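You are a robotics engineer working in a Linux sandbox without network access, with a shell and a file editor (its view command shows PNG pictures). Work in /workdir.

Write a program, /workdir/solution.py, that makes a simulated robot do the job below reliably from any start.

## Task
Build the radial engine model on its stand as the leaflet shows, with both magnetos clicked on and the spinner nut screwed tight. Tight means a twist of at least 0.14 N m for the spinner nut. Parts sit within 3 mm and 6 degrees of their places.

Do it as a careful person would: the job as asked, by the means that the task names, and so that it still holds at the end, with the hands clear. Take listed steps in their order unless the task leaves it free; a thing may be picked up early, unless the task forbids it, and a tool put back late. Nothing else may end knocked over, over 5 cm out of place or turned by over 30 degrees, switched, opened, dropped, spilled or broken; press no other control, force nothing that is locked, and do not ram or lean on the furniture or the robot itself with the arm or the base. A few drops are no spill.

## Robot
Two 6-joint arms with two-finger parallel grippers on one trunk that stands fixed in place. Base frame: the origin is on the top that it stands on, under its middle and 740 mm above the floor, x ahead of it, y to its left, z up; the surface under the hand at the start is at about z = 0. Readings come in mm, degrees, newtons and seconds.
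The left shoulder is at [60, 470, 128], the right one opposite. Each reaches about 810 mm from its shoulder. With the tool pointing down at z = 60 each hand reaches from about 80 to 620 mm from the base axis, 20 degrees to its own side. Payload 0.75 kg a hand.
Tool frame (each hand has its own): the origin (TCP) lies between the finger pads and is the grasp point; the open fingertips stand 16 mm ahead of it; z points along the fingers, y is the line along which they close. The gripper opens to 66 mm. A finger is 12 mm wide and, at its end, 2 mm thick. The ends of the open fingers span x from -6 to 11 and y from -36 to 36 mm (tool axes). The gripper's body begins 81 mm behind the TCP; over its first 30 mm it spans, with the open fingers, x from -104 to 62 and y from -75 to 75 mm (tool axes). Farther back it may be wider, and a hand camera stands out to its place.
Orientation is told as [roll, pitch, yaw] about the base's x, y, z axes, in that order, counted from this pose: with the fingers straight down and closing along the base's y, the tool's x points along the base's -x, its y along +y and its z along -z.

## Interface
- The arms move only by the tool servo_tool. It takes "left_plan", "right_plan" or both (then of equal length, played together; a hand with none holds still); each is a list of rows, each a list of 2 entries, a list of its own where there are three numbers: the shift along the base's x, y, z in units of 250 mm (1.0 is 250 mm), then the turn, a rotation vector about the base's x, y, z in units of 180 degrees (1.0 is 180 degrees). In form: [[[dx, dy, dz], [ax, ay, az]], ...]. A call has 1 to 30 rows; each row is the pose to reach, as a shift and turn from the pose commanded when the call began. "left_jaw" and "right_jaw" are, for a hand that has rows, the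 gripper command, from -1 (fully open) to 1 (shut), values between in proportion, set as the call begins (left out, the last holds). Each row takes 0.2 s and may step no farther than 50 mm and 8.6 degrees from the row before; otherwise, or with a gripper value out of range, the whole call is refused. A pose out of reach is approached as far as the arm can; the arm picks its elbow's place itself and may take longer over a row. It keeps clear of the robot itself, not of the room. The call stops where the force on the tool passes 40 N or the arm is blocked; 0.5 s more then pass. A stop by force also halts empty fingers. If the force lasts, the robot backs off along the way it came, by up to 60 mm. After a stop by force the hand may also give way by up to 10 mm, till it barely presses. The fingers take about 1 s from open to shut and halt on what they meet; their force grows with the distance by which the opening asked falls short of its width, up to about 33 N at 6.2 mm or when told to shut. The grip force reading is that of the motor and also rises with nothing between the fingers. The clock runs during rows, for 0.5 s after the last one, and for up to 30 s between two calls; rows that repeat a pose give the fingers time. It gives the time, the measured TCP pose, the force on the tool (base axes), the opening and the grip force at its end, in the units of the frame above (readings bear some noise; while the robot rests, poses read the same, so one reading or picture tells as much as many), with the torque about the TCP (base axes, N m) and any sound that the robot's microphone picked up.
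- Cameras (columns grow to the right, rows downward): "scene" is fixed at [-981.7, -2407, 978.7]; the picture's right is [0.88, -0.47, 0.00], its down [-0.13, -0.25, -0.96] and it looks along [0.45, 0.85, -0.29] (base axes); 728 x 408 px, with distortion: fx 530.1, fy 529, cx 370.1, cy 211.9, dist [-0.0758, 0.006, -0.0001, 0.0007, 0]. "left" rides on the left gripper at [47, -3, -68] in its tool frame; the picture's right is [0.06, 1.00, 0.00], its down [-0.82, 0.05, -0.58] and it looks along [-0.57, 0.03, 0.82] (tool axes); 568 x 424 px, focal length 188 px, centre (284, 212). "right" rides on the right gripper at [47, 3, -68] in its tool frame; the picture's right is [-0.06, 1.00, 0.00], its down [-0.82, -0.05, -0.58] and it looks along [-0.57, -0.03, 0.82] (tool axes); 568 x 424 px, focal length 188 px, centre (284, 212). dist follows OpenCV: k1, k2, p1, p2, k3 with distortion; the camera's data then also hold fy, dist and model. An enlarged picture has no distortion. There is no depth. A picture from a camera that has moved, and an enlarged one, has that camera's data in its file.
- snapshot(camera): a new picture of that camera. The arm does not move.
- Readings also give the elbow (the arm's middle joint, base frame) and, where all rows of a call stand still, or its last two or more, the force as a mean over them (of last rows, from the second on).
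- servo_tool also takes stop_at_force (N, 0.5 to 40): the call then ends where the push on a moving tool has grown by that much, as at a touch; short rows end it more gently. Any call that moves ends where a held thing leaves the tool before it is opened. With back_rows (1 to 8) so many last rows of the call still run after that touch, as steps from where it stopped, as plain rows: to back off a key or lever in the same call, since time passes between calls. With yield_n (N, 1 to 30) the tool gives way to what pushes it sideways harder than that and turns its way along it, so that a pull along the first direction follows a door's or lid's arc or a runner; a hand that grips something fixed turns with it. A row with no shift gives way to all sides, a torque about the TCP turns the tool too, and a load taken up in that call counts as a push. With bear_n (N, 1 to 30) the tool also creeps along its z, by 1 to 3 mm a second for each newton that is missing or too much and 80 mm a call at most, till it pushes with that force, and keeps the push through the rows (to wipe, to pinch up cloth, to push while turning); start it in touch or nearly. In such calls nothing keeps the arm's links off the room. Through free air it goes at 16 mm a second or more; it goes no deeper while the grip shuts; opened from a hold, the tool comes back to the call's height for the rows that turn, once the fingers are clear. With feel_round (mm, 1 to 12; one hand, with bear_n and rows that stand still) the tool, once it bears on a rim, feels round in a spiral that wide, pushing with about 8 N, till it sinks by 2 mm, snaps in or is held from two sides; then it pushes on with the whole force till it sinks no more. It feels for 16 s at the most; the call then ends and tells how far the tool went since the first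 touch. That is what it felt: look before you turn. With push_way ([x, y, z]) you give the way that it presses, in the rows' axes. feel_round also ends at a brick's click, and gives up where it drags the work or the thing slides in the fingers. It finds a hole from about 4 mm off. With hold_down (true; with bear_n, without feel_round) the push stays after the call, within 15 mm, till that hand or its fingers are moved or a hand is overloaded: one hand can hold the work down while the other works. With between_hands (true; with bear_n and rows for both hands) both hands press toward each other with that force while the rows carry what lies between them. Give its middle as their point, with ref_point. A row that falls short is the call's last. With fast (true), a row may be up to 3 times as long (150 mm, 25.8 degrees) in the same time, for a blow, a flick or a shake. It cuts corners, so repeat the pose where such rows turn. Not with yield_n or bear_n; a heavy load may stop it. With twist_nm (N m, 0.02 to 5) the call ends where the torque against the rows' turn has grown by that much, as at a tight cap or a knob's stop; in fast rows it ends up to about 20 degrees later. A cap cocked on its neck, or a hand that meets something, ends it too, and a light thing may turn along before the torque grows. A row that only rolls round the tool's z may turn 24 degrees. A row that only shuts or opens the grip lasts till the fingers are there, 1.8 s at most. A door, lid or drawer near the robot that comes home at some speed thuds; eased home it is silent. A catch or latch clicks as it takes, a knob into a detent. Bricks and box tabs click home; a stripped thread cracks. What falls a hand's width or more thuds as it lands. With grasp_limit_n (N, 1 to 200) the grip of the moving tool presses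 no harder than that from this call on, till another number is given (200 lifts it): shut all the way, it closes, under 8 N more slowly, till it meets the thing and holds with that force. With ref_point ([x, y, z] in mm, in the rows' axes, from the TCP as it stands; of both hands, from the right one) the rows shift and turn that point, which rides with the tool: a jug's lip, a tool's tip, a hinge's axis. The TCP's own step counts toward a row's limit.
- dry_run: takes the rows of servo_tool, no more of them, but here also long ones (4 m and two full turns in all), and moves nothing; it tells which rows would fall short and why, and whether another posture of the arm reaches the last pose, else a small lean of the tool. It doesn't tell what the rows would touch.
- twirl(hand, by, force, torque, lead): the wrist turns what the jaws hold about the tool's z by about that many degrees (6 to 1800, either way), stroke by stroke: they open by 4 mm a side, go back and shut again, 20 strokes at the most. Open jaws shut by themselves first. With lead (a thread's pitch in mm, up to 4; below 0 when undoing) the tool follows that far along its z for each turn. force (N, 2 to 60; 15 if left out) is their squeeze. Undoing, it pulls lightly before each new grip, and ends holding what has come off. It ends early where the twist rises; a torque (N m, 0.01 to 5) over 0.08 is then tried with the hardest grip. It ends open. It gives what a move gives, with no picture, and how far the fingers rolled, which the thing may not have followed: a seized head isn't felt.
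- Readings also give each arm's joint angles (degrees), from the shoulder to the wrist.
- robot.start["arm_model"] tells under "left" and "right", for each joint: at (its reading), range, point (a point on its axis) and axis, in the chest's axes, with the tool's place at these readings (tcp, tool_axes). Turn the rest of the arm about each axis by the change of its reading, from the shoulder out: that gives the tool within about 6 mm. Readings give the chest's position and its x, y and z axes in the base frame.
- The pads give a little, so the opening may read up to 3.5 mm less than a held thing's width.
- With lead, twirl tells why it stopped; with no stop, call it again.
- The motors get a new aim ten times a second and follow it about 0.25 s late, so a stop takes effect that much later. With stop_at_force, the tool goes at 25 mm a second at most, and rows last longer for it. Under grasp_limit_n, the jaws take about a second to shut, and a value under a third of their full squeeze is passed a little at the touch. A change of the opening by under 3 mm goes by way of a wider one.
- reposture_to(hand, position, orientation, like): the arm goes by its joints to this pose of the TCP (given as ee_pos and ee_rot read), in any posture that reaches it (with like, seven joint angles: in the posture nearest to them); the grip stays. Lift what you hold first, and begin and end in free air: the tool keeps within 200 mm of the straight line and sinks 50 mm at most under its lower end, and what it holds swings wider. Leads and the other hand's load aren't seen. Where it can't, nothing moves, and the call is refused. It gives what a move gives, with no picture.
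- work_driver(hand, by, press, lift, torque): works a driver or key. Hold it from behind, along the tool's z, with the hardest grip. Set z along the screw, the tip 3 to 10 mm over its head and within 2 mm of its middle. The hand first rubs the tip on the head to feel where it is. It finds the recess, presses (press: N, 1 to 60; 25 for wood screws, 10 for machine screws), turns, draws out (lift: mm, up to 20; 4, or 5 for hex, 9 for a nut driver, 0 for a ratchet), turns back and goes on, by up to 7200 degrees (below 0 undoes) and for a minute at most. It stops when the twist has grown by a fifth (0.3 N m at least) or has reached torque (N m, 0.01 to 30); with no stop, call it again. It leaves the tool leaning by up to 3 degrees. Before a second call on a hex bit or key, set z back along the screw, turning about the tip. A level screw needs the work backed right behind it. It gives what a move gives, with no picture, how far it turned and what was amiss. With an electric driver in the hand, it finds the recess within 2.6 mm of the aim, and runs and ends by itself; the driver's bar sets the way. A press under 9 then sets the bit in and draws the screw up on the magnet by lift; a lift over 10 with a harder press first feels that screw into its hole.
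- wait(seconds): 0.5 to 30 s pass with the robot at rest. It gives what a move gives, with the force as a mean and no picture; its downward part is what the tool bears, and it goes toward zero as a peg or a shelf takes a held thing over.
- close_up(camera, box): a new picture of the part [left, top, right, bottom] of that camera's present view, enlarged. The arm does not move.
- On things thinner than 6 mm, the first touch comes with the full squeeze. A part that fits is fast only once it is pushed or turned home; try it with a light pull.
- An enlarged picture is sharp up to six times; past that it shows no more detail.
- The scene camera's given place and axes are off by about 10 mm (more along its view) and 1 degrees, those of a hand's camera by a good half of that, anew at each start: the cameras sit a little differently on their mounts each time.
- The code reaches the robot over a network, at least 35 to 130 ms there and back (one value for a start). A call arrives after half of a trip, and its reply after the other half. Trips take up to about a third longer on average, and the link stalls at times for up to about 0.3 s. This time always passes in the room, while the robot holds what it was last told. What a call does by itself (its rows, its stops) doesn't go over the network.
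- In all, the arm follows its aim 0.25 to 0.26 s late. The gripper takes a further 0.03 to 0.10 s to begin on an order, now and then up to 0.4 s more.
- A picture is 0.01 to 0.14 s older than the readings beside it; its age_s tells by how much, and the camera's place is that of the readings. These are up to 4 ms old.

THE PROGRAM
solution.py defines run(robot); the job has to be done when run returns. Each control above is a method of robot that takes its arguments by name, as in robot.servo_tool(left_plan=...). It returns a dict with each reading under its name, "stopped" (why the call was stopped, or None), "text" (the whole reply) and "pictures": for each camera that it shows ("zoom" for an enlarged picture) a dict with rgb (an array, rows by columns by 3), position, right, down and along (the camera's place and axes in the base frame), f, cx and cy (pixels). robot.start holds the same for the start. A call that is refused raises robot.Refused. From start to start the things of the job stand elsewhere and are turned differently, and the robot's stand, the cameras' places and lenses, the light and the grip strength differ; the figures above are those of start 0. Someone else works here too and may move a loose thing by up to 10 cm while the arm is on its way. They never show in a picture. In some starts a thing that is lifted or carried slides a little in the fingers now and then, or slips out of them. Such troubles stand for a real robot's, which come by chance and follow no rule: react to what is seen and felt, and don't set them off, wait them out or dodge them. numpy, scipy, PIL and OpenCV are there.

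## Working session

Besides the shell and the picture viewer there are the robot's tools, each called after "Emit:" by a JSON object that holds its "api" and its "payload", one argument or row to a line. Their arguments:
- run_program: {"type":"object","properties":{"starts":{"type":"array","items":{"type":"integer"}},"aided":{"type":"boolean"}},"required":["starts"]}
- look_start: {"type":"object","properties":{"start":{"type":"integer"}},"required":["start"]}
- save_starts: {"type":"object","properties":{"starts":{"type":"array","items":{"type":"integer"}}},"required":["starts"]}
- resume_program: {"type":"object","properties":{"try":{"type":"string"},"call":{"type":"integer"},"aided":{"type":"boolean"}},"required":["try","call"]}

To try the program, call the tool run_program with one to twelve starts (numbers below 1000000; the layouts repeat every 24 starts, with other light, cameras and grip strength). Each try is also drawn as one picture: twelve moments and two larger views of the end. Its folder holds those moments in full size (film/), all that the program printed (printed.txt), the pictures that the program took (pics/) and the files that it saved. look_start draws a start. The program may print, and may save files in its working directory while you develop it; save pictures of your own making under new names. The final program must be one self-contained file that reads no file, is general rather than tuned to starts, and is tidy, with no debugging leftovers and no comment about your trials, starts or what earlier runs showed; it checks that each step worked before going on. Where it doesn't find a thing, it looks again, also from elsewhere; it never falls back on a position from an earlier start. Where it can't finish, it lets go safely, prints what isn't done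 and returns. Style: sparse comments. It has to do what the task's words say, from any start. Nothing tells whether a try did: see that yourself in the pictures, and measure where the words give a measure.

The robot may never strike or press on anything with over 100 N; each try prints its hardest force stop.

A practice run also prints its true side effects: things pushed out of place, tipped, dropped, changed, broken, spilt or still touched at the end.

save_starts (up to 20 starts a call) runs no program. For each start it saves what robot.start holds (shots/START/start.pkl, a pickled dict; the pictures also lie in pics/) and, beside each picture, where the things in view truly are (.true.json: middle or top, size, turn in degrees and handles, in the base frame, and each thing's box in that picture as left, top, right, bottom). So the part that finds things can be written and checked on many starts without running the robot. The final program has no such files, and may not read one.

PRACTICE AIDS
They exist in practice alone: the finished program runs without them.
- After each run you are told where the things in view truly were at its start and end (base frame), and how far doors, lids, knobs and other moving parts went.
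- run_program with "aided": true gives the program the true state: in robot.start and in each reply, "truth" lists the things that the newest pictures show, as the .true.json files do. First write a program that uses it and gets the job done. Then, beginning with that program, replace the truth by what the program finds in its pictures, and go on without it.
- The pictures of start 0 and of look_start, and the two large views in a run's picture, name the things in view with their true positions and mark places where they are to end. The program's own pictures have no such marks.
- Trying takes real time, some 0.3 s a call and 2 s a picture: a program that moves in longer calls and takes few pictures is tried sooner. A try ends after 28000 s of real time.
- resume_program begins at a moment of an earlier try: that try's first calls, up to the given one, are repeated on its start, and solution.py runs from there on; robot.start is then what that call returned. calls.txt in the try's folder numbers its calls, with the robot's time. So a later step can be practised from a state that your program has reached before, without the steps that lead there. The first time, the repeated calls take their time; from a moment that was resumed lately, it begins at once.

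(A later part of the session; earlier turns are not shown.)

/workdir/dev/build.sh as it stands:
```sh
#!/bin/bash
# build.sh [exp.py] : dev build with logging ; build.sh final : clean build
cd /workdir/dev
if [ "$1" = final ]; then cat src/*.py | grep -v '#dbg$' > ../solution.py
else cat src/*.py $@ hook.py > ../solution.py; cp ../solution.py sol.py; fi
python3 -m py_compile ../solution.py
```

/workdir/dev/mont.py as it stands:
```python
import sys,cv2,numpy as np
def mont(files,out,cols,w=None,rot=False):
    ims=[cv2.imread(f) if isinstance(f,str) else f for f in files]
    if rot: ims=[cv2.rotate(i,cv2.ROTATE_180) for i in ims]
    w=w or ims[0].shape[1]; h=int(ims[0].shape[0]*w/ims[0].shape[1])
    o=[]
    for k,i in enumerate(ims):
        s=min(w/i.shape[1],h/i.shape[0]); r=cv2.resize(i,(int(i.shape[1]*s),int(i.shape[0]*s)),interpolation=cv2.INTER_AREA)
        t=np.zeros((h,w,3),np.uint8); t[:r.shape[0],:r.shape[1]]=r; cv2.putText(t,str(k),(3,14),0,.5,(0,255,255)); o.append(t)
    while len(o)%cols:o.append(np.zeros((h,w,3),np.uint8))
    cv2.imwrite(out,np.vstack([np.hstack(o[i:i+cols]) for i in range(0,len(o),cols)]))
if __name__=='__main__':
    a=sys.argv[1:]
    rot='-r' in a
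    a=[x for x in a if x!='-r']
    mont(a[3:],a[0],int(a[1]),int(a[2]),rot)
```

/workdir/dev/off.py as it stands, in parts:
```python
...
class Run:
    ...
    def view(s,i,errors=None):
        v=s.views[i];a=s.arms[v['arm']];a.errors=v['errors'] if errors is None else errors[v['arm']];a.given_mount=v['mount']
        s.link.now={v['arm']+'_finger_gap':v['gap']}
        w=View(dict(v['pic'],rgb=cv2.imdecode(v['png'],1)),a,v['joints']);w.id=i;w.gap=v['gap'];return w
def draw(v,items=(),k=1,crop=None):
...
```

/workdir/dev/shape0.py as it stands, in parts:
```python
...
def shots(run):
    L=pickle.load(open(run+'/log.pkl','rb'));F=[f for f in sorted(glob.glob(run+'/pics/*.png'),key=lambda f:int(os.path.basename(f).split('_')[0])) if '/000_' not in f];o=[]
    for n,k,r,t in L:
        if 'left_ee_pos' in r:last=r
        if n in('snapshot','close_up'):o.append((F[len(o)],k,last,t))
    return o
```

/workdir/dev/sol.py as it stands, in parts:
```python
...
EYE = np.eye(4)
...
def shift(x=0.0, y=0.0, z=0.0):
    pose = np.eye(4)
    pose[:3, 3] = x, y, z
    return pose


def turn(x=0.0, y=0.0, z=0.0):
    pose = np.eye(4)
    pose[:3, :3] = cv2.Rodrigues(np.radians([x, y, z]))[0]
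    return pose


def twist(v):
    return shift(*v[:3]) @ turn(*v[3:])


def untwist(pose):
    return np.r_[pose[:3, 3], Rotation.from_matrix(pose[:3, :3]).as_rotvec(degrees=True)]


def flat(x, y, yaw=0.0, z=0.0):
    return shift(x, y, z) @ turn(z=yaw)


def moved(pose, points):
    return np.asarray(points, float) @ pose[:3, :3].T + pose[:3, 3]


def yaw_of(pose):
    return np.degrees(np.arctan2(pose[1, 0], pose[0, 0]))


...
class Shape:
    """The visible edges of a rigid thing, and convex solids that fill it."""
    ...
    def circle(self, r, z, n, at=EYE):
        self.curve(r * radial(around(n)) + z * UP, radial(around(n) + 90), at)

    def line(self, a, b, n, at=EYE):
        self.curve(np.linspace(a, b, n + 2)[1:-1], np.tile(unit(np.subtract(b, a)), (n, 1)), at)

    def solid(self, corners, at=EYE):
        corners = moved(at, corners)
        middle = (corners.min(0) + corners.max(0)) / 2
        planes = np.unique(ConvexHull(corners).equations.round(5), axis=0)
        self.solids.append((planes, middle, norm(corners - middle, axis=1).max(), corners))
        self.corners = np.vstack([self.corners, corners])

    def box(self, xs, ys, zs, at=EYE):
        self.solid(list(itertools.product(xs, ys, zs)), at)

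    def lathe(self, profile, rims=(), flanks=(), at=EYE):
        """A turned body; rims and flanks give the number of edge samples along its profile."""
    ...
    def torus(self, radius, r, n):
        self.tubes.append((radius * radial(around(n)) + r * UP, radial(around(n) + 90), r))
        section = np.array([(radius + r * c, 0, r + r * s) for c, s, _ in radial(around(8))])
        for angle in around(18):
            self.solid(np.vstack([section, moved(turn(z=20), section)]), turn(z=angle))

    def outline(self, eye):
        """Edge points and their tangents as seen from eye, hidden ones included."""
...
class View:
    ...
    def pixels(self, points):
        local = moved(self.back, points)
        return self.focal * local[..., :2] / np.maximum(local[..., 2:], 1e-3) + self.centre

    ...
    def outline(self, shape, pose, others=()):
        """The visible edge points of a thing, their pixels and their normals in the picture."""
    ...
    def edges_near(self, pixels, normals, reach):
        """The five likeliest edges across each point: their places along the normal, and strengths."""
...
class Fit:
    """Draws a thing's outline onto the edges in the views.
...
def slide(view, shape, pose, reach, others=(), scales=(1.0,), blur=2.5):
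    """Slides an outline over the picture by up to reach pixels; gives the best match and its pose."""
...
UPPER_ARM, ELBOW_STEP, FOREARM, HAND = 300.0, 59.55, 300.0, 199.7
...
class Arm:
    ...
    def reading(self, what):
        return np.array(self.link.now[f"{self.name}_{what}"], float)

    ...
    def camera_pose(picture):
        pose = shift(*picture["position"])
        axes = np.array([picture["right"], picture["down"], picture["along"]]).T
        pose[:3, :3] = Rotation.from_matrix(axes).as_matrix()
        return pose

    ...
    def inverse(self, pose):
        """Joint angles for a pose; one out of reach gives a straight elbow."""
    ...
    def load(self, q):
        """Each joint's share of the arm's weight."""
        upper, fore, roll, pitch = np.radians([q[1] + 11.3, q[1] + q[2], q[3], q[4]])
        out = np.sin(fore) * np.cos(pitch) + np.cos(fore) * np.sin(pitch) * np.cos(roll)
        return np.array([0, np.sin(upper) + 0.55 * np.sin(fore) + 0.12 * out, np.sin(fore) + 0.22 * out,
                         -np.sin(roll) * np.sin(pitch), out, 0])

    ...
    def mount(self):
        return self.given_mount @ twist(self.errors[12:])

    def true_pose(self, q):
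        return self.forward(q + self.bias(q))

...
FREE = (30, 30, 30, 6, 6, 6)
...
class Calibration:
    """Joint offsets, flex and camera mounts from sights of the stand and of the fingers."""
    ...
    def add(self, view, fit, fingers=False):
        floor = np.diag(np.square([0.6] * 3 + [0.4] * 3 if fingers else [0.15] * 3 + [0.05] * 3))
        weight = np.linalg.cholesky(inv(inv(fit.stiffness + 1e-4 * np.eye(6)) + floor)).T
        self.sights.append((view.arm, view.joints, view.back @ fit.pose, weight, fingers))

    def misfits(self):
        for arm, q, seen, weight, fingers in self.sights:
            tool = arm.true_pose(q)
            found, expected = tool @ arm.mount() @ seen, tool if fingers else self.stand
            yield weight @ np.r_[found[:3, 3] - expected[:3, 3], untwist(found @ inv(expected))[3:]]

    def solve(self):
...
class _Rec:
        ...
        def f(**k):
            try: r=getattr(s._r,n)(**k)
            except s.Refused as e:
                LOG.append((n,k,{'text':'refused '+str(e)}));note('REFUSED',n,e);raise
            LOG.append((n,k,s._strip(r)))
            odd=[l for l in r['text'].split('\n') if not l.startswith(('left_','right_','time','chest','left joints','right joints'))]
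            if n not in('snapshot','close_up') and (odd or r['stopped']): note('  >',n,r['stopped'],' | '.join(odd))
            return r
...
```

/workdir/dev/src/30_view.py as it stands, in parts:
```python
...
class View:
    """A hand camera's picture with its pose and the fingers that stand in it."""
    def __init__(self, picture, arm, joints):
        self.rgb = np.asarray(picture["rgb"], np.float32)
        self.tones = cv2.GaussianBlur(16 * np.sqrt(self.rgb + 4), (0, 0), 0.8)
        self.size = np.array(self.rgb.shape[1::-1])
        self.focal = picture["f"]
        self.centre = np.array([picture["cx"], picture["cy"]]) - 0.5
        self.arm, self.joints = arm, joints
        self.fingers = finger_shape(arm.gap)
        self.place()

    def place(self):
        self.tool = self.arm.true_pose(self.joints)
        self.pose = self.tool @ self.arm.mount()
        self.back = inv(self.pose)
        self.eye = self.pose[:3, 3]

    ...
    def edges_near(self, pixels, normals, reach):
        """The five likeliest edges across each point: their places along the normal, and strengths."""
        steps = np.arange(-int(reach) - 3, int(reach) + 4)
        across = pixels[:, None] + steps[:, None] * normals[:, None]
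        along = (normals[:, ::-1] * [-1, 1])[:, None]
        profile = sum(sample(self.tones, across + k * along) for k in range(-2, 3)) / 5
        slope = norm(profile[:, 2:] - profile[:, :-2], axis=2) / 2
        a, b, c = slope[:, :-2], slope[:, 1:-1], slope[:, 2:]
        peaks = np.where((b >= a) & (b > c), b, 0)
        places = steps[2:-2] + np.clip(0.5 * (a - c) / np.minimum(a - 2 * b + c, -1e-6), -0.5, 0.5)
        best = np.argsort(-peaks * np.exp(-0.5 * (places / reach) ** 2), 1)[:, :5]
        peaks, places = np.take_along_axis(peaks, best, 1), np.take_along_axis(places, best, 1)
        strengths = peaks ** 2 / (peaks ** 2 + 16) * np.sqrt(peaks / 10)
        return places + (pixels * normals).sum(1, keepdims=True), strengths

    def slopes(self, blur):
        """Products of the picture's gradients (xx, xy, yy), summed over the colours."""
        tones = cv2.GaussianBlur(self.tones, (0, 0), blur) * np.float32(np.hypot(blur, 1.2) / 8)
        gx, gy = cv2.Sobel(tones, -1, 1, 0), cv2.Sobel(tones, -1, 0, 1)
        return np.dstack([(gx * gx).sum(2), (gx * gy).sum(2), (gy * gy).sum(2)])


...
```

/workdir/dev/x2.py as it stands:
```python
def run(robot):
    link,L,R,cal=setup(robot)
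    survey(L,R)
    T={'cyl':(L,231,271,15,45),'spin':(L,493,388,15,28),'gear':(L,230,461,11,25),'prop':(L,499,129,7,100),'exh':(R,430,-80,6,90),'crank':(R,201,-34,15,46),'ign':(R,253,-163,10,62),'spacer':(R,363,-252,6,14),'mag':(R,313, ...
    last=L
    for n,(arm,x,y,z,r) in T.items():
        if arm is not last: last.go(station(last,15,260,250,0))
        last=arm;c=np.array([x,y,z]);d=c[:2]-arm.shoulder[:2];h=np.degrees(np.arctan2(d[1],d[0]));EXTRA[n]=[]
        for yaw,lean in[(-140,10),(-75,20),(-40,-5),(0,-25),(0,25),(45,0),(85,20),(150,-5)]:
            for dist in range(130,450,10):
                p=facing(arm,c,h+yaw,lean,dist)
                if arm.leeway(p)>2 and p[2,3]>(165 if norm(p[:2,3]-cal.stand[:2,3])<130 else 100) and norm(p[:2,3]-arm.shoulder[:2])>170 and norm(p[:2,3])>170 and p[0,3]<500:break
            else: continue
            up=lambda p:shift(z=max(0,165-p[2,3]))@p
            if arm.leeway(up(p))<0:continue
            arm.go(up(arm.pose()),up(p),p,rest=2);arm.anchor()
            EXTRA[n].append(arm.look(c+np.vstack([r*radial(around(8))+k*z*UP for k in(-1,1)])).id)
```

View /workdir/dev/m.png

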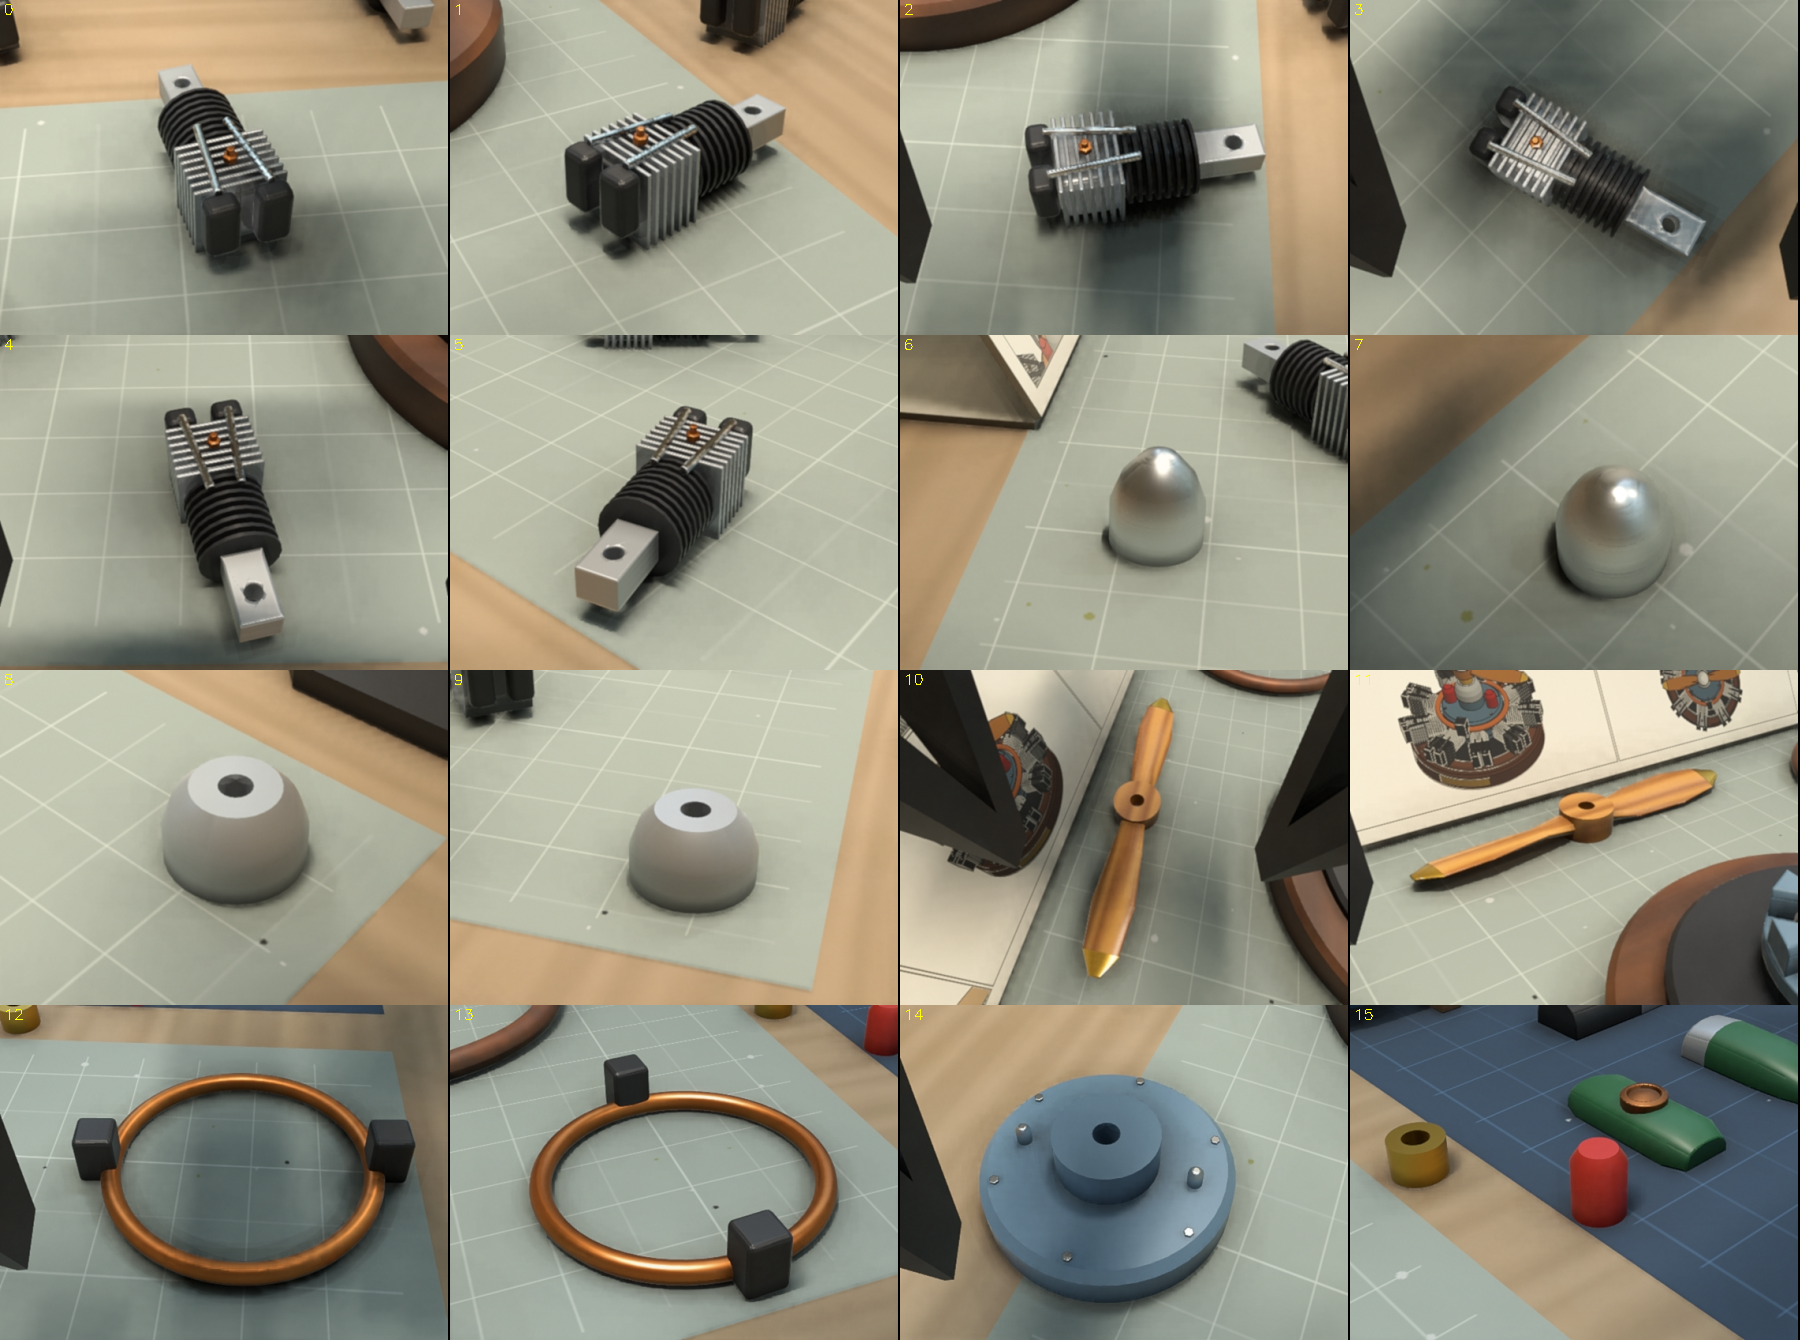

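```bash
cd /workdir/dev; cat > models.py <<'E'
from off import *
def G(p): return types.SimpleNamespace(**p)
def boxedges(s,xs,ys,zs,n,b=0,at=EYE,bottom=True):
    lo=np.array([xs[0],ys[0],zs[0]],float);hi=np.array([xs[1],ys[1],zs[1]],float)
    for ax in range(3):
        for c in itertools.product(*[(lo[k],hi[k]) if k!=ax else (lo[k],) for k in range(3)]):
            e=np.array(c);e[ax]=hi[ax]
            if n[ax]: s.line(c,e,n[ax],at)
    s.box(xs,ys,zs,at)
def cyl(p):
    g=G(p);s=Shape()
    boxedges(s,(g.t0,g.b0),(-g.tw,g.tw),(g.tz0,g.tz1),(9,7,3));s.circle(g.hr,g.tz1,14,shift(g.hx))
    s.lathe([(g.br,g.b0),(g.br,g.h0)],(24,),(8,),shift(z=g.az)@turn(y=90))
    boxedges(s,(g.h0,g.h1),(-g.hw,g.hw),(g.hz0,g.hz),(5,6,5))
    for sg in(-1,1): boxedges(s,(g.h1,g.r1),sorted((sg*g.ry0,sg*g.ry1)),(g.rz0,g.rz1),(2,2,3))
    return s
def spin(p):
    g=G(p);s=Shape();s.lathe([(g.r0,0),(g.r1,10),(g.r2,16),(g.r3,22),(g.r4,27),(g.r5,g.z5)],(36,0,0,0,0,0),(4,3,3,3,2));return s
def gear(p):
    g=G(p);s=Shape();s.lathe([(g.r0,0),(g.r1,7),(g.r2,15),(g.r3,g.h)],(36,0,0,30),(3,3,3));s.circle(g.hr,g.h,16);return s
def spacer(p):
    g=G(p);s=Shape();s.lathe([(g.r,0),(g.r,g.h)],(30,30),(5,));s.circle(g.hr,g.h,18);return s
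def mag(p):
    g=G(p);s=Shape();s.lathe([(g.r,0),(g.r,g.z),(g.r2,g.h)],(30,30,20),(8,2));return s
def crank(p):
    g=G(p);s=Shape();s.lathe([(g.r,0),(g.r,g.z),(g.r2,g.z2)],(50,50,50),(2,));s.lathe([(g.rb,g.z2),(g.rb,g.h)],(24,36),(3,));s.circle(g.hr,g.h,14)
    for sg in(-1,1):s.lathe([(g.pd,g.z2),(g.pd,g.pz),(g.pd2,g.pz2)],(8,0,6),(3,),shift(sg*g.pr))
    return s
def exh(p):
    g=G(p);s=Shape();s.torus(g.R,g.r,70);return s
def ign(p):
    g=G(p);s=Shape();s.torus(g.R,g.r,50)
    for sg in(-1,1):boxedges(s,(-g.w,g.w),sorted((sg*g.y0,sg*g.y1)),(0,g.h),(4,4,4))
    return s
def prop(p):
    g=G(p);s=Shape();s.lathe([(g.r,0),(g.r,g.h)],(30,36),(3,));s.circle(g.hr,g.h,16)
    for a in 0,180:
        E=[[(x,sg*p['w%d'%i],7+sg*p['t%d'%i]) for i,x in enumerate((15,35,60,83,g.L))] for sg in(-1,1)]
        for e in E:
            for i in range(4): s.line(e[i],e[i+1],5,turn(z=a))
    return s
M={'cyl':(cyl,dict(t0=-37,b0=-15,tw=6.8,tz0=7,tz1=18,hr=2.8,hx=-26,br=12.5,h0=9,az=12.5,h1=29,hw=13.3,hz0=0,hz=25,r1=36.5,ry0=3,ry1=11.5,rz0=4,rz1=23),(231,271,13)),
'spin':(spin,dict(r0=15,r1=15,r2=13.5,r3=10.5,r4=7,r5=3,z5=31),(493,388,0)),
'gear':(gear,dict(r0=18.5,r1=18.5,r2=16,r3=11,h=22,hr=4.4),(230,461,0)),
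'spacer':(spacer,dict(r=9,h=12,hr=4.4),(363,-252,0)),
'mag':(mag,dict(r=8,z=18,r2=5.5,h=21),(313,-279,0)),
'crank':(crank,dict(r=42,z=13,r2=39,z2=16,rb=17,h=30,hr=4.4,pd=2.4,pz=21,pd2=1.3,pz2=23,pr=28),(201,-34,-174)),
'exh':(exh,dict(R=79,r=6),(430,-80,0)),
'ign':(ign,dict(R=47,r=3.5,w=6,y0=46,y1=58,h=20),(253,-163,-87)),
'prop':(prop,dict(r=14,h=14,hr=4.4,L=95,w0=5,w1=8,w2=10,w3=7,w4=2,t0=3,t1=4,t2=3,t3=1.5,t4=0),(499,129,-88))}
def joint(make,par,views,pose,sigs,fixed=(),slack=(1,1,.5,.1,.1,.15),reach=70,poses=None):
    sh=make(par);free=[k for k in par if k not in fixed]
    P=poses or [slide(v,sh,pose,reach)[1] for v in views]
    P=[Fit([v],sh,p,(8,8,1.5,.1,.1,2),(8,5,3),expected=pose).pose for v,p in zip(views,P)]
    W=np.diag(1/np.square(slack))
    for sig in sigs:
        u=np.mean([untwist(inv(pose)@p) for p in P],0);pose=pose@flat(u[0],u[1],u[5])
        F=[Fit([v],sh,p,np.array(slack)/sig,(sig,),expected=pose) for v,p in zip(views,P)];P=[f.pose for f in F]
        alt=[make({**par,k:par[k]+.01}) for k in free];H=np.eye(len(free))/.5;b=np.zeros(len(free))
        for v,p in zip(views,P):
            pts,u,n=v.outline(sh,p);seen=v.seen;c,st=v.edges_near(u,n,2.5*sig+1);d=c-(u*n).sum(1,keepdims=True);w=st*np.exp(-.5*(d/sig)**2);S=w.sum(1);r=(w*d).sum(1)/(S+1e-9);w=np.sqrt(S/(S+.3))
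            A=np.array([np.clip(((v.pixels(moved(p,a.outline(moved(inv(p),v.eye))[0][seen]))-u)*n).sum(1)/.01,-50,50)*w for a in alt]).T
            J=np.array([((v.pixels(moved(p@twist(e*.01),pts))-u)*n).sum(1)/.01*w for e in np.eye(6)]).T
            K=np.linalg.solve(J.T@J+W*sig**4,J.T@A);H+=A.T@A-A.T@J@K;b+=A.T@(r*w)
        par={**par,**{k:par[k]+x for k,x in zip(free,np.clip(np.linalg.solve(H,b),-1,1))}};sh=make(par)
    return par,sh,pose,P,[round(f.quality,2) for f in F]
if __name__=='__main__':
    r=Run('008');ims=[]
    for n,(make,par,p) in M.items():
        V=[r.view(i) for i in r.extra[n]]
        par,sh,pose,P,q=joint(make,par,V,flat(*p),(5,5,4,4,3,3,3,2,2,2,1.5,1.5,1.5),fixed=('t0','hz0') if n=='cyl' else ('L','z5'))
        print(n,{k:round(float(v),2) for k,v in par.items()},untwist(pose)[[0,1,5]],q,np.array([p[2,3] for p in P]),np.std([p[:2,3] for p in P],0))
        ims+=[draw(V[i],[(sh,P[i])]) for i in ((1,2,4) if n=='cyl' else (0,1) if n=='prop' else (0,))]
    mont(ims,'m.png',3,568)
E
python3 models.py
```

```text
cyl {'t0': -37.0, 'b0': -14.23, 'tw': 5.86, 'tz0': 6.44, 'tz1': 16.37, 'hr': 2.63, 'hx': -28.18, 'br': 12.21, 'h0': 9.2, 'az': 11.84, 'h1': 28.01, 'hw': 13.24, 'hz0': 0.0, 'hz': 24.04, 'r1': 35.93, 'ry0': 3.16, 'ry1': 11.82, 'rz0': 6.99, 'rz1': 24.46} [224.97 269.11  12.97] [0.76, 0.77, 0.74, 0.7, 0.75, 0.8, 0.71] [ 0.22 -0.49  0.05 -0.09 -0.2  -0.26  0.26] [0.19 0.38]
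spin {'r0': 13.46, 'r1': 13.62, 'r2': 12.6, 'r3': 9.65, 'r4': 5.15, 'r5': -1.0, 'z5': 31.0} [483.92 384.31   0.  ] [0.73, 0.62, 0.68, 0.72, 0.54, 0.72] [-0.3  -0.04  0.07 -0.26 -0.13 -0.07] [0.39 0.36]
gear {'r0': 18.51, 'r1': 18.58, 'r2': 16.94, 'r3': 11.42, 'h': 21.67, 'hr': 4.22} [223.29 460.34  -0.  ] [0.72, 0.76, 0.73, 0.6] [ 0.02 -0.82 -0.26  0.07] [0.19 1.02]
spacer {'r': 8.99, 'h': 11.84, 'hr': 4.26} [ 355.7  -253.15   -0.  ] [0.84, 0.83, 0.8, 0.83, 0.81, 0.82, 0.81, 0.82] [-0.04 -0.03 -0.13  0.1  -0.8  -0.12  0.13 -0.08] [0.58 0.71]
mag {'r': 8.04, 'z': 16.15, 'r2': 5.57, 'h': 20.76} [ 303.9  -279.54   -0.  ] [0.69, 0.7, 0.69, 0.72, 0.69, 0.72, 0.7] [-0.12  0.01  0.04  0.1  -0.34  0.12  0.03] [0.55 0.72]
crank {'r': 42.02, 'z': 12.27, 'r2': 39.04, 'z2': 15.88, 'rb': 17.01, 'h': 29.78, 'hr': 4.22, 'pd': 2.46, 'pz': 21.0, 'pd2': 1.06, 'pz2': 22.24, 'pr': 29.03} [ 195.92  -35.04 -173.86] [0.69, 0.77, 0.7, 0.77, 0.69] [ 0.25 -0.85 -0.08 -0.13 -0.01] [0.25 1.08]
exh {'R': 78.17, 'r': 5.8} [423.6  -81.11  -0.  ] [0.79, 0.81, 0.8, 0.77] [-0.27  0.07 -0.26  0.12] [0.37 0.38]
ign {'R': 46.84, 'r': 3.42, 'w': 6.36, 'y0': 44.54, 'y1': 57.38, 'h': 19.09} [ 247.07 -164.55  -86.83] [0.79, 0.79, 0.79, 0.77, 0.78, 0.8, 0.78, 0.77] [ 0.07 -0.17 -0.09  0.28 -1.17 -0.27  0.16  0.01] [0.47 0.97]
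prop {'r': 13.86, 'h': 13.96, 'hr': 3.88, 'L': 95.0, 'w0': 7.51, 'w1': 9.81, 'w2': 11.6, 'w3': 9.49, 'w4': 2.62, 't0': 0.95, 't1': 3.88, 't2': 3.31, 't3': 1.84, 't4': 0.54} [492.79 128.79 -87.79] [0.76, 0.8, 0.81] [-0.12 -0.17 -0.01] [0.54 0.48]
```

View /workdir/dev/m.png

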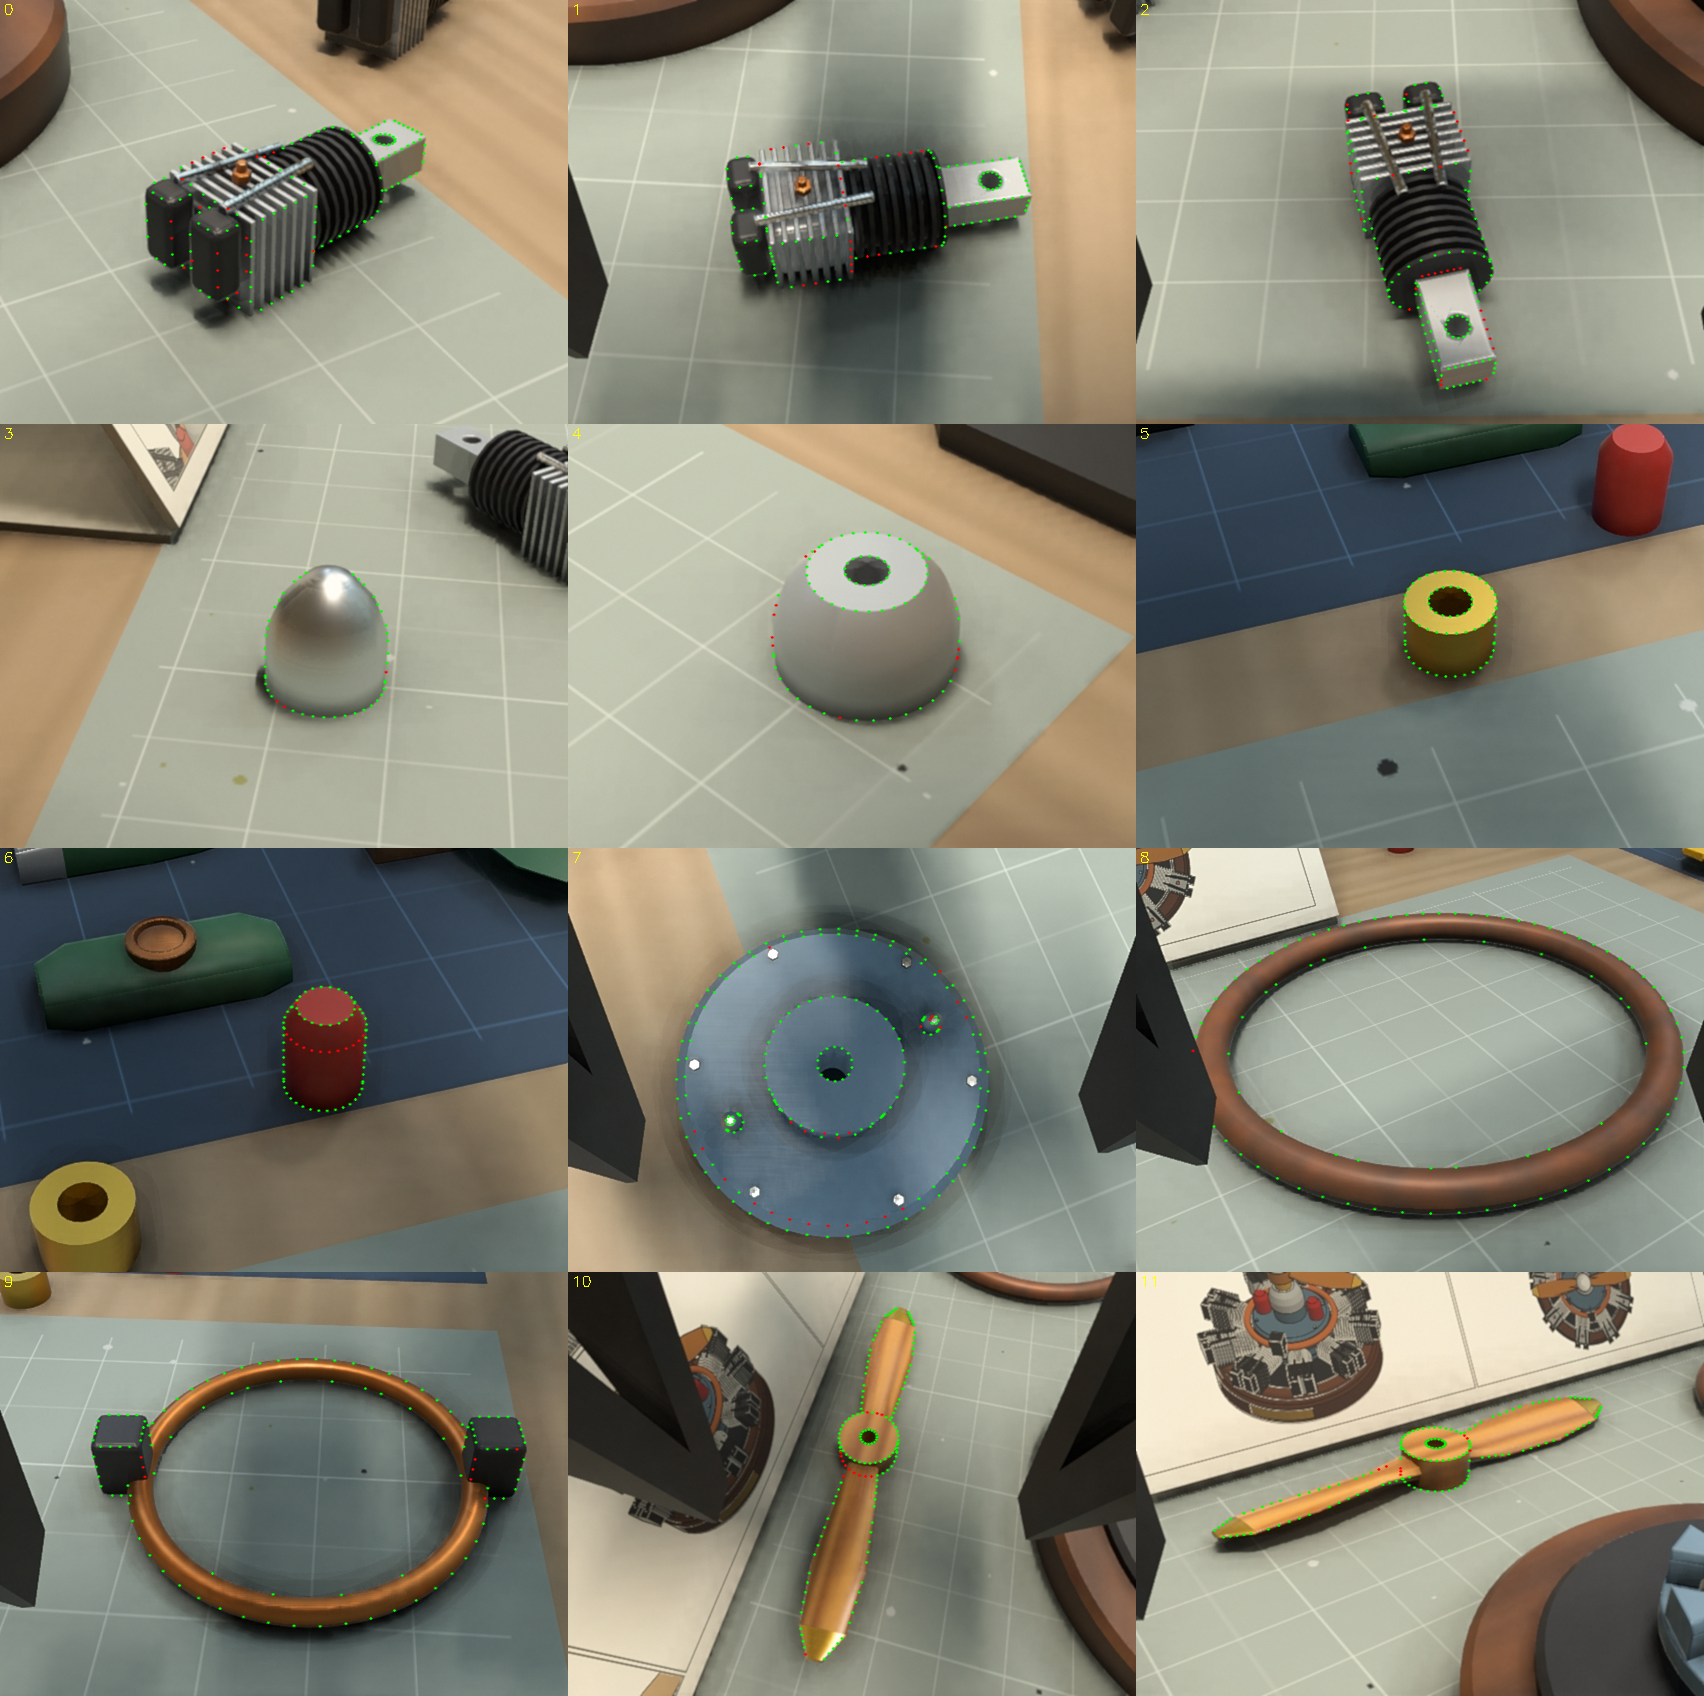

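```bash
cd /workdir/dev; python3 - <<'E'
import re
s=open('src/30_view.py').read()
s=s.replace("cv2.GaussianBlur(16 * np.sqrt(self.rgb + 4), (0, 0), 0.8)","cv2.GaussianBlur(self.rgb, (0, 0), 0.8)")
s=s.replace("peaks = np.where((b >= a) & (b > c), b, 0)","peaks = np.where((b >= a) & (b > c), 8 * b / np.sqrt(profile[:, 2:-2].mean(2) + 4), 0)")
s=s.replace("""        tones = cv2.GaussianBlur(self.tones, (0, 0), blur) * np.float32(np.hypot(blur, 1.2) / 8)
""","""        tones = np.sqrt(cv2.GaussianBlur(self.tones, (0, 0), blur) + 4) * np.float32(2 * np.hypot(blur, 1.2))
""")
open('src/30_view.py','w').write(s)
s=open('models.py').read()
a=s.index('def cyl');b=s.index('def spin')
s=s[:a]+'''def cyl(p):
    g=G(p);s=Shape();A=shift(z=g.az)@turn(y=-g.pitch)
    boxedges(s,(g.t0,g.b0),(-g.tw,g.tw),(g.tz0,g.tz1),(9,7,3),at=A);s.circle(g.hr,g.tz1,14,A@shift(g.hx))
    s.lathe([(g.br,g.b1),(g.br,g.h0)],(24,),(8,),A@turn(y=90))
    boxedges(s,(g.h0,g.h1),(-g.hw,g.hw),(g.hz0,g.hz),(5,6,5),at=A)
    for sg in(-1,1): boxedges(s,(g.h1,g.r1),sorted((sg*g.ry0,sg*g.ry1)),(g.rz0,g.rz1),(2,2,3),at=A)
    return s
def stand(p):
    g=G(p);s=Shape()
    s.lathe([(g.rb,g.z0),(g.rb,g.zb1),(g.rb2,g.zb2)],[70,70,70],[2,0])
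    s.lathe([(g.rp,g.zb2),(g.rp,g.zp1),(g.rp2,g.zp2)],[60,60,60],[0,0])
    s.lathe([(g.rd,g.zd0),(g.rd,g.zd1)],[45,45],[1])
    s.lathe([(g.rh,g.zd1),(g.rh,g.zh)],[0,30],[0])
    s.lathe([(g.rs,g.zh),(g.rs,g.zs2-1.2),(g.rs2,g.zs2)],[0,0,10],[20,0])
    for sg in(-1,1): s.lathe([(g.kd,g.zh),(g.kd,55)],[6,0],[2],shift(sg*g.kr))
    for k in range(9):
        s.lathe([(g.pd,g.zd1),(g.pd,47)],[0,0],[2],turn(z=90+40*k)@shift(g.pr));A=turn(z=110+40*k)
        top=[(g.wti,0,g.zw),(g.wto,g.wtw,g.zw),(g.wto,-g.wtw,g.zw)]
        mid=[(g.wi,0,47.5),(g.wo,g.ww,47.5),(g.wo,-g.ww,47.5)];bot=[(x,y,g.zd1) for x,y,z in mid]
        for a in range(3): s.line(top[a],top[a-1],4,A);s.line(mid[a],bot[a],2,A)
        s.solid(top+mid+bot,A)
    return s
SP={'rb': 90.0,'z0':0, 'zb1': 18.18, 'rb2': 87.18, 'zb2': 21.58, 'rp': 71.33, 'zp1': 25.5, 'rp2': 69.16, 'zp2': 27.5, 'rd': 41.95, 'zd0': 35.92, 'zd1': 40.43, 'wi': 19.04, 'wo': 40.58, 'ww': 7.9, 'wti': 22.83, 'wto': 41.35, 'wtw': 6.66, 'zw': 50.88, 'rh': 17.48, 'zh': 50.97, 'pr': 31.0, 'pd': 2.33,  'kr': 11.52, 'kd': 2.01, 'rs': 3.84, 'rs2': 3.0, 'zs2': 137.73}
'''+s[b:]
s=re.sub(r"M=\{'cyl':.*\n","M={'cyl':(cyl,dict(t0=-37,b0=-14,b1=-14.2,tw=5.9,tz0=-5,tz1=5,hr=2.6,hx=-28.2,br=12.2,h0=9.2,az=12.5,pitch=2,h1=28,hw=13.3,hz0=-13,hz=13,r1=36.3,ry0=3.2,ry1=11.8,rz0=-7,rz1=11),(225,269,13)),\n",s)
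s=s.replace("fixed=('t0','hz0')","fixed=('t0',)").replace("(g.r5,g.z5)],(36,0,0,0,0,0),(4,3,3,3,2))","(2.,g.z5)],(36,0,0,0,0,0),(4,3,3,3,2))").replace("dict(r0=15,r1=15,r2=13.5,r3=10.5,r4=7,r5=3,z5=31)","dict(r0=13.5,r1=13.5,r2=12.6,r3=9.6,r4=5.2,z5=30)").replace("('L','z5')","('L',)")
open('models.py','w').write(s)
E
./build.sh x1.py x2.py
cat > a11.py <<'E'
from models import *
import json,shape0
r=Run('008');L=r.arms['left'];V=[r.view(i,r.extra['errors']) for i in r.extra['stand']]
for f,k,rr,t in shape0.shots('../runs/006_start3'):
    if t=='view' and 'zoom' in f:
        pic=json.load(open(f[:-3]+'json'));pic['rgb']=cv2.imread(f)[...,::-1];r.link.now=rr
        read=L.camera_pose(pic)@inv(L.given_mount);read[:3,3]=L.reading('ee_pos');V.append(View(pic,L,L.inverse(read)))
S=flat(324.85,128.92,-89.86);par=SP
for it in range(3):
    par,sh,S,P,q=joint(stand,par,V,S,(1.5,1,1,1,1),fixed=('z0',),slack=(.3,.3,.3,.1,.1,.1),poses=[S]*len(V))
    print({k:round(float(v),2) for k,v in par.items()})
    cal=Calibration(list(r.arms.values()),S)
    for v,p in zip(V,P):cal.add(v,Fit([v],sh,p,FREE,(1.5,1,1)))
    cal.solve();S=cal.stand;[v.place() for v in V]
    print(untwist(S),L.errors,r.arms['right'].errors,np.array([norm(m) for m in cal.misfits()]).round(1),sep='\n')
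E=np.array([untwist(shift(*-S[:3,3])@a.true_pose(q)@a.mount()@m@turn(z=-yaw_of(S))) for a,q,m,w,f in cal.sights]);print(E.mean(0),E.std(0))
pickle.dump((par,{k:a.errors for k,a in r.arms.items()}),open('o11.pkl','wb'))
E
python3 a11.py
```

```text
{'rb': 90.05, 'z0': 0.0, 'zb1': 18.21, 'rb2': 87.21, 'zb2': 21.65, 'rp': 71.34, 'zp1': 25.2, 'rp2': 69.2, 'zp2': 27.61, 'rd': 41.89, 'zd0': 36.0, 'zd1': 40.44, 'wi': 18.95, 'wo': 40.58, 'ww': 7.94, 'wti': 22.89, 'wto': 41.32, 'wtw': 6.63, 'zw': 50.87, 'rh': 17.44, 'zh': 50.97, 'pr': 31.06, 'pd': 2.34, 'kr': 11.53, 'kd': 2.02, 'rs': 3.84, 'rs2': 3.0, 'zs2': 137.65}
[325.11 128.36   0.     0.     0.   -89.85]
[-1.04 -0.16  0.31  2.89  1.22  1.32 -0.    0.02  0.07 -0.42 -0.1  -0.    1.    1.02  1.74 -0.88  0.25  0.09]
[-0.82 -0.59  0.47  2.12  1.55 -0.29  0.    0.16 -0.02  0.2  -0.11 -0.    3.67 -4.08 -0.56 -0.97  0.04 -0.05]
[5.2 1.6 3.  1.9 1.8 4.6 2.2 1.5 1.2 1.7 1.3 1.9 1.4 2.3 2.  1.7 2.7 3.  3.  4.  4.  1.1 1.4 1.4 3.2 4.  3.1 6.2 2.4 5.4 2.1 1.3]
{'rb': 90.05, 'z0': 0.0, 'zb1': 18.19, 'rb2': 87.21, 'zb2': 21.63, 'rp': 71.34, 'zp1': 25.18, 'rp2': 69.2, 'zp2': 27.6, 'rd': 41.89, 'zd0': 35.98, 'zd1': 40.42, 'wi': 18.95, 'wo': 40.58, 'ww': 7.94, 'wti': 22.89, 'wto': 41.32, 'wtw': 6.63, 'zw': 50.86, 'rh': 17.44, 'zh': 50.95, 'pr': 31.06, 'pd': 2.34, 'kr': 11.53, 'kd': 2.02, 'rs': 3.84, 'rs2': 3.0, 'zs2': 137.65}
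[325.11 128.35   0.     0.     0.   -89.85]
[-1.04 -0.15  0.32  2.89  1.22  1.32  0.    0.02  0.07 -0.42 -0.1   0.    1.    1.03  1.75 -0.88  0.25  0.09]
[-0.82 -0.6   0.48  2.12  1.55 -0.29  0.    0.16 -0.02  0.2  -0.12 -0.    3.66 -4.08 -0.55 -0.96  0.04 -0.04]
[5.2 1.6 3.  1.9 1.8 4.6 2.2 1.5 1.3 1.7 1.4 1.9 1.5 2.3 2.  1.7 2.6 3.  3.  4.  4.  1.1 1.4 1.4 3.2 4.  3.2 6.2 2.3 5.4 2.1 1.3]
{'rb': 90.05, 'z0': 0.0, 'zb1': 18.18, 'rb2': 87.21, 'zb2': 21.63, 'rp': 71.34, 'zp1': 25.18, 'rp2': 69.2, 'zp2': 27.6, 'rd': 41.89, 'zd0': 35.98, 'zd1': 40.42, 'wi': 18.95, 'wo': 40.58, 'ww': 7.94, 'wti': 22.89, 'wto': 41.32, 'wtw': 6.63, 'zw': 50.85, 'rh': 17.44, 'zh': 50.95, 'pr': 31.06, 'pd': 2.35, 'kr': 11.53, 'kd': 2.02, 'rs': 3.84, 'rs2': 3.0, 'zs2': 137.64}
[325.11 128.35   0.     0.     0.   -89.85]
[-1.04 -0.15  0.32  2.89  1.22  1.32  0.    0.02  0.07 -0.42 -0.1  -0.    1.    1.03  1.75 -0.88  0.25  0.09]
[-0.82 -0.6   0.48  2.12  1.55 -0.28 -0.    0.16 -0.02  0.2  -0.12  0.    3.67 -4.09 -0.55 -0.97  0.04 -0.05]
[5.2 1.6 3.  1.9 1.8 4.6 2.2 1.5 1.2 1.7 1.3 1.9 1.5 2.3 2.  1.7 2.6 3.  3.  4.  4.  1.1 1.4 1.4 3.2 4.  3.2 6.3 2.4 5.4 2.1 1.3]
[-0.02 -0.02 -0.01 -0.    0.06 -0.  ] [0.19 0.21 0.25 0.1  0.1  0.06]
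```

```bash
cd /workdir/dev; echo "pickle.dump([(a.name,q,m,w) for a,q,m,w,f in cal.sights],open('o12.pkl','wb'))" >> a11.py; sed -i 's/range(3)/range(2)/' a11.py; python3 a11.py >/dev/null; cat > a12.py <<'E'
from models import *
r=Run('008');L=r.arms['left'];O=[o for o in pickle.load(open('o12.pkl','rb')) if o[0]=='left']
groups={'off':(6,3),'X':(6,[5,5,5,.6,.6,.6]),'S':(3,[10,10,1]),'z':(1,3),'tilt':(2,2),'flex':(6,.5),'gain':(6,2),'Xbig':(3,4),'sin':(12,1),'len':(3,3),'sc':(1,1),'skew':(10,1)}
def run(use,show=True):
    sd=np.concatenate([np.ones(groups[k][0])*groups[k][1] for k in use]);sp=np.cumsum([groups[k][0] for k in use])[:-1]
    def errs(v):
        p={k:np.zeros(g[0]) for k,g in groups.items()};p.update(zip(use,np.split(v*sd,sp)));E=[]
        S=shift(330+p['S'][0],130+p['S'][1],p['z'][0])@turn(*p['tilt'])@turn(z=-90+p['S'][2]);k=p['skew']
        for a,q,m,w in O:
            q=q+p['off']+p['flex']*L.load(q)+p['gain']*(q-[40,0,90,0,90,0])/100+p['sin'][:6]*np.sin(np.radians(q))+p['sin'][6:]*np.cos(np.radians(q))
            m=m.copy();m[2,3]*=1+p['sc'][0]/100
            A=shift(*L.shoulder)@turn(z=-q[0])@turn(x=k[0])@turn(y=q[1])@shift(ELBOW_STEP,p['len'][2],300+p['len'][0])@turn(k[1],0,k[2])@turn(y=q[2])@shift(k[6],k[7],300+p['len'][1])@turn(x=k[3])@turn(z=-q[3])@turn(x=k[4])@turn(y=q[4])@shift(k[8],k[9],HAND)@turn(x=k[5])@turn(z=-q[5])@turn(*p['Xbig'])@L.given_mount@twist(p['X'])@m
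            E.append(np.r_[A[:3,3]-S[:3,3],untwist(A@inv(S))[3:]])
        return np.array(E),p
    s=least_squares(lambda v:np.r_[np.concatenate([o[3]@e for o,e in zip(O,errs(v)[0])]),v],np.zeros(len(sd)),max_nfev=5,method='dogbox' if 0 else 'trf',x_scale=10.)
    E,p=errs(s.x);print(use[4:],round(s.cost),E.std(0),{k:p[k] for k in ['off','S']+use[4:]})
b=['off','X','S','flex']
for u in [],['z'],['z','tilt'],['gain'],['len'],['sc'],['skew'],['z','tilt','len','sc','skew']:run(b+u)
E
python3 a12.py
```

```text
[] 135 [0.2  0.22 0.24 0.11 0.09 0.05] {'off': array([-1.06, -0.12,  0.25,  2.9 ,  1.23,  1.34]), 'S': array([-4.7 , -1.62,  0.21])}
['z'] 122 [0.19 0.2  0.23 0.09 0.09 0.04] {'off': array([-1.1 , -0.22,  0.21,  2.9 ,  1.4 ,  1.37]), 'S': array([-4.59, -1.21,  0.26]), 'z': array([2.51])}
['z', 'tilt'] 44 [0.14 0.12 0.14 0.06 0.05 0.04] {'off': array([-1.1 ,  0.37,  0.02,  2.96,  1.37,  1.39]), 'S': array([-5.81, -0.46,  0.29]), 'z': array([-3.46]), 'tilt': array([0.42, 0.54])}
['gain'] 120 [0.19 0.24 0.21 0.1  0.09 0.04] {'off': array([-1.06, -0.02, -0.07,  2.9 ,  1.3 ,  1.37]), 'S': array([-4.1 , -2.19,  0.25]), 'gain': array([-0.12, -0.01,  0.26,  0.19,  0.22, -0.01])}
['len'] 119 [0.19 0.22 0.24 0.11 0.08 0.05] {'off': array([-1.06,  0.14, -0.  ,  2.88,  1.26,  1.33]), 'S': array([-4.88, -2.38,  0.18]), 'len': array([ 0.75, -0.41, -0.66])}
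['sc'] 131 [0.19 0.23 0.22 0.11 0.1  0.05] {'off': array([-1.07, -0.16,  0.26,  2.9 ,  1.24,  1.35]), 'S': array([-4.75, -1.46,  0.22]), 'sc': array([-0.44])}
['skew'] 87 [0.18 0.17 0.18 0.1  0.08 0.04] {'off': array([-0.98,  0.15,  0.01,  2.94,  1.47,  1.35]), 'S': array([-4.93, -1.75,  0.23]), 'skew': array([ 0.03, -0.02,  0.08, -0.05,  0.01, -0.07,  1.98,  0.88,  0.88, -0.93])}
['z', 'tilt', 'len', 'sc', 'skew'] 38 [0.14 0.09 0.11 0.06 0.05 0.04] {'off': array([-1.06,  0.38, -0.01,  2.94,  1.42,  1.39]), 'S': array([-6.04, -0.29,  0.26]), 'z': array([-3.82]), 'tilt': array([0.46, 0.51]), 'len': array([-0.31,  0.02,  0.39]), 'sc': array([-0.1]), 'skew': array([ 0.03,  0.  ,  0.03, -0.04,  0.04,  0.  ,  0.56,  0.04,  0.18, -0.58])}
```

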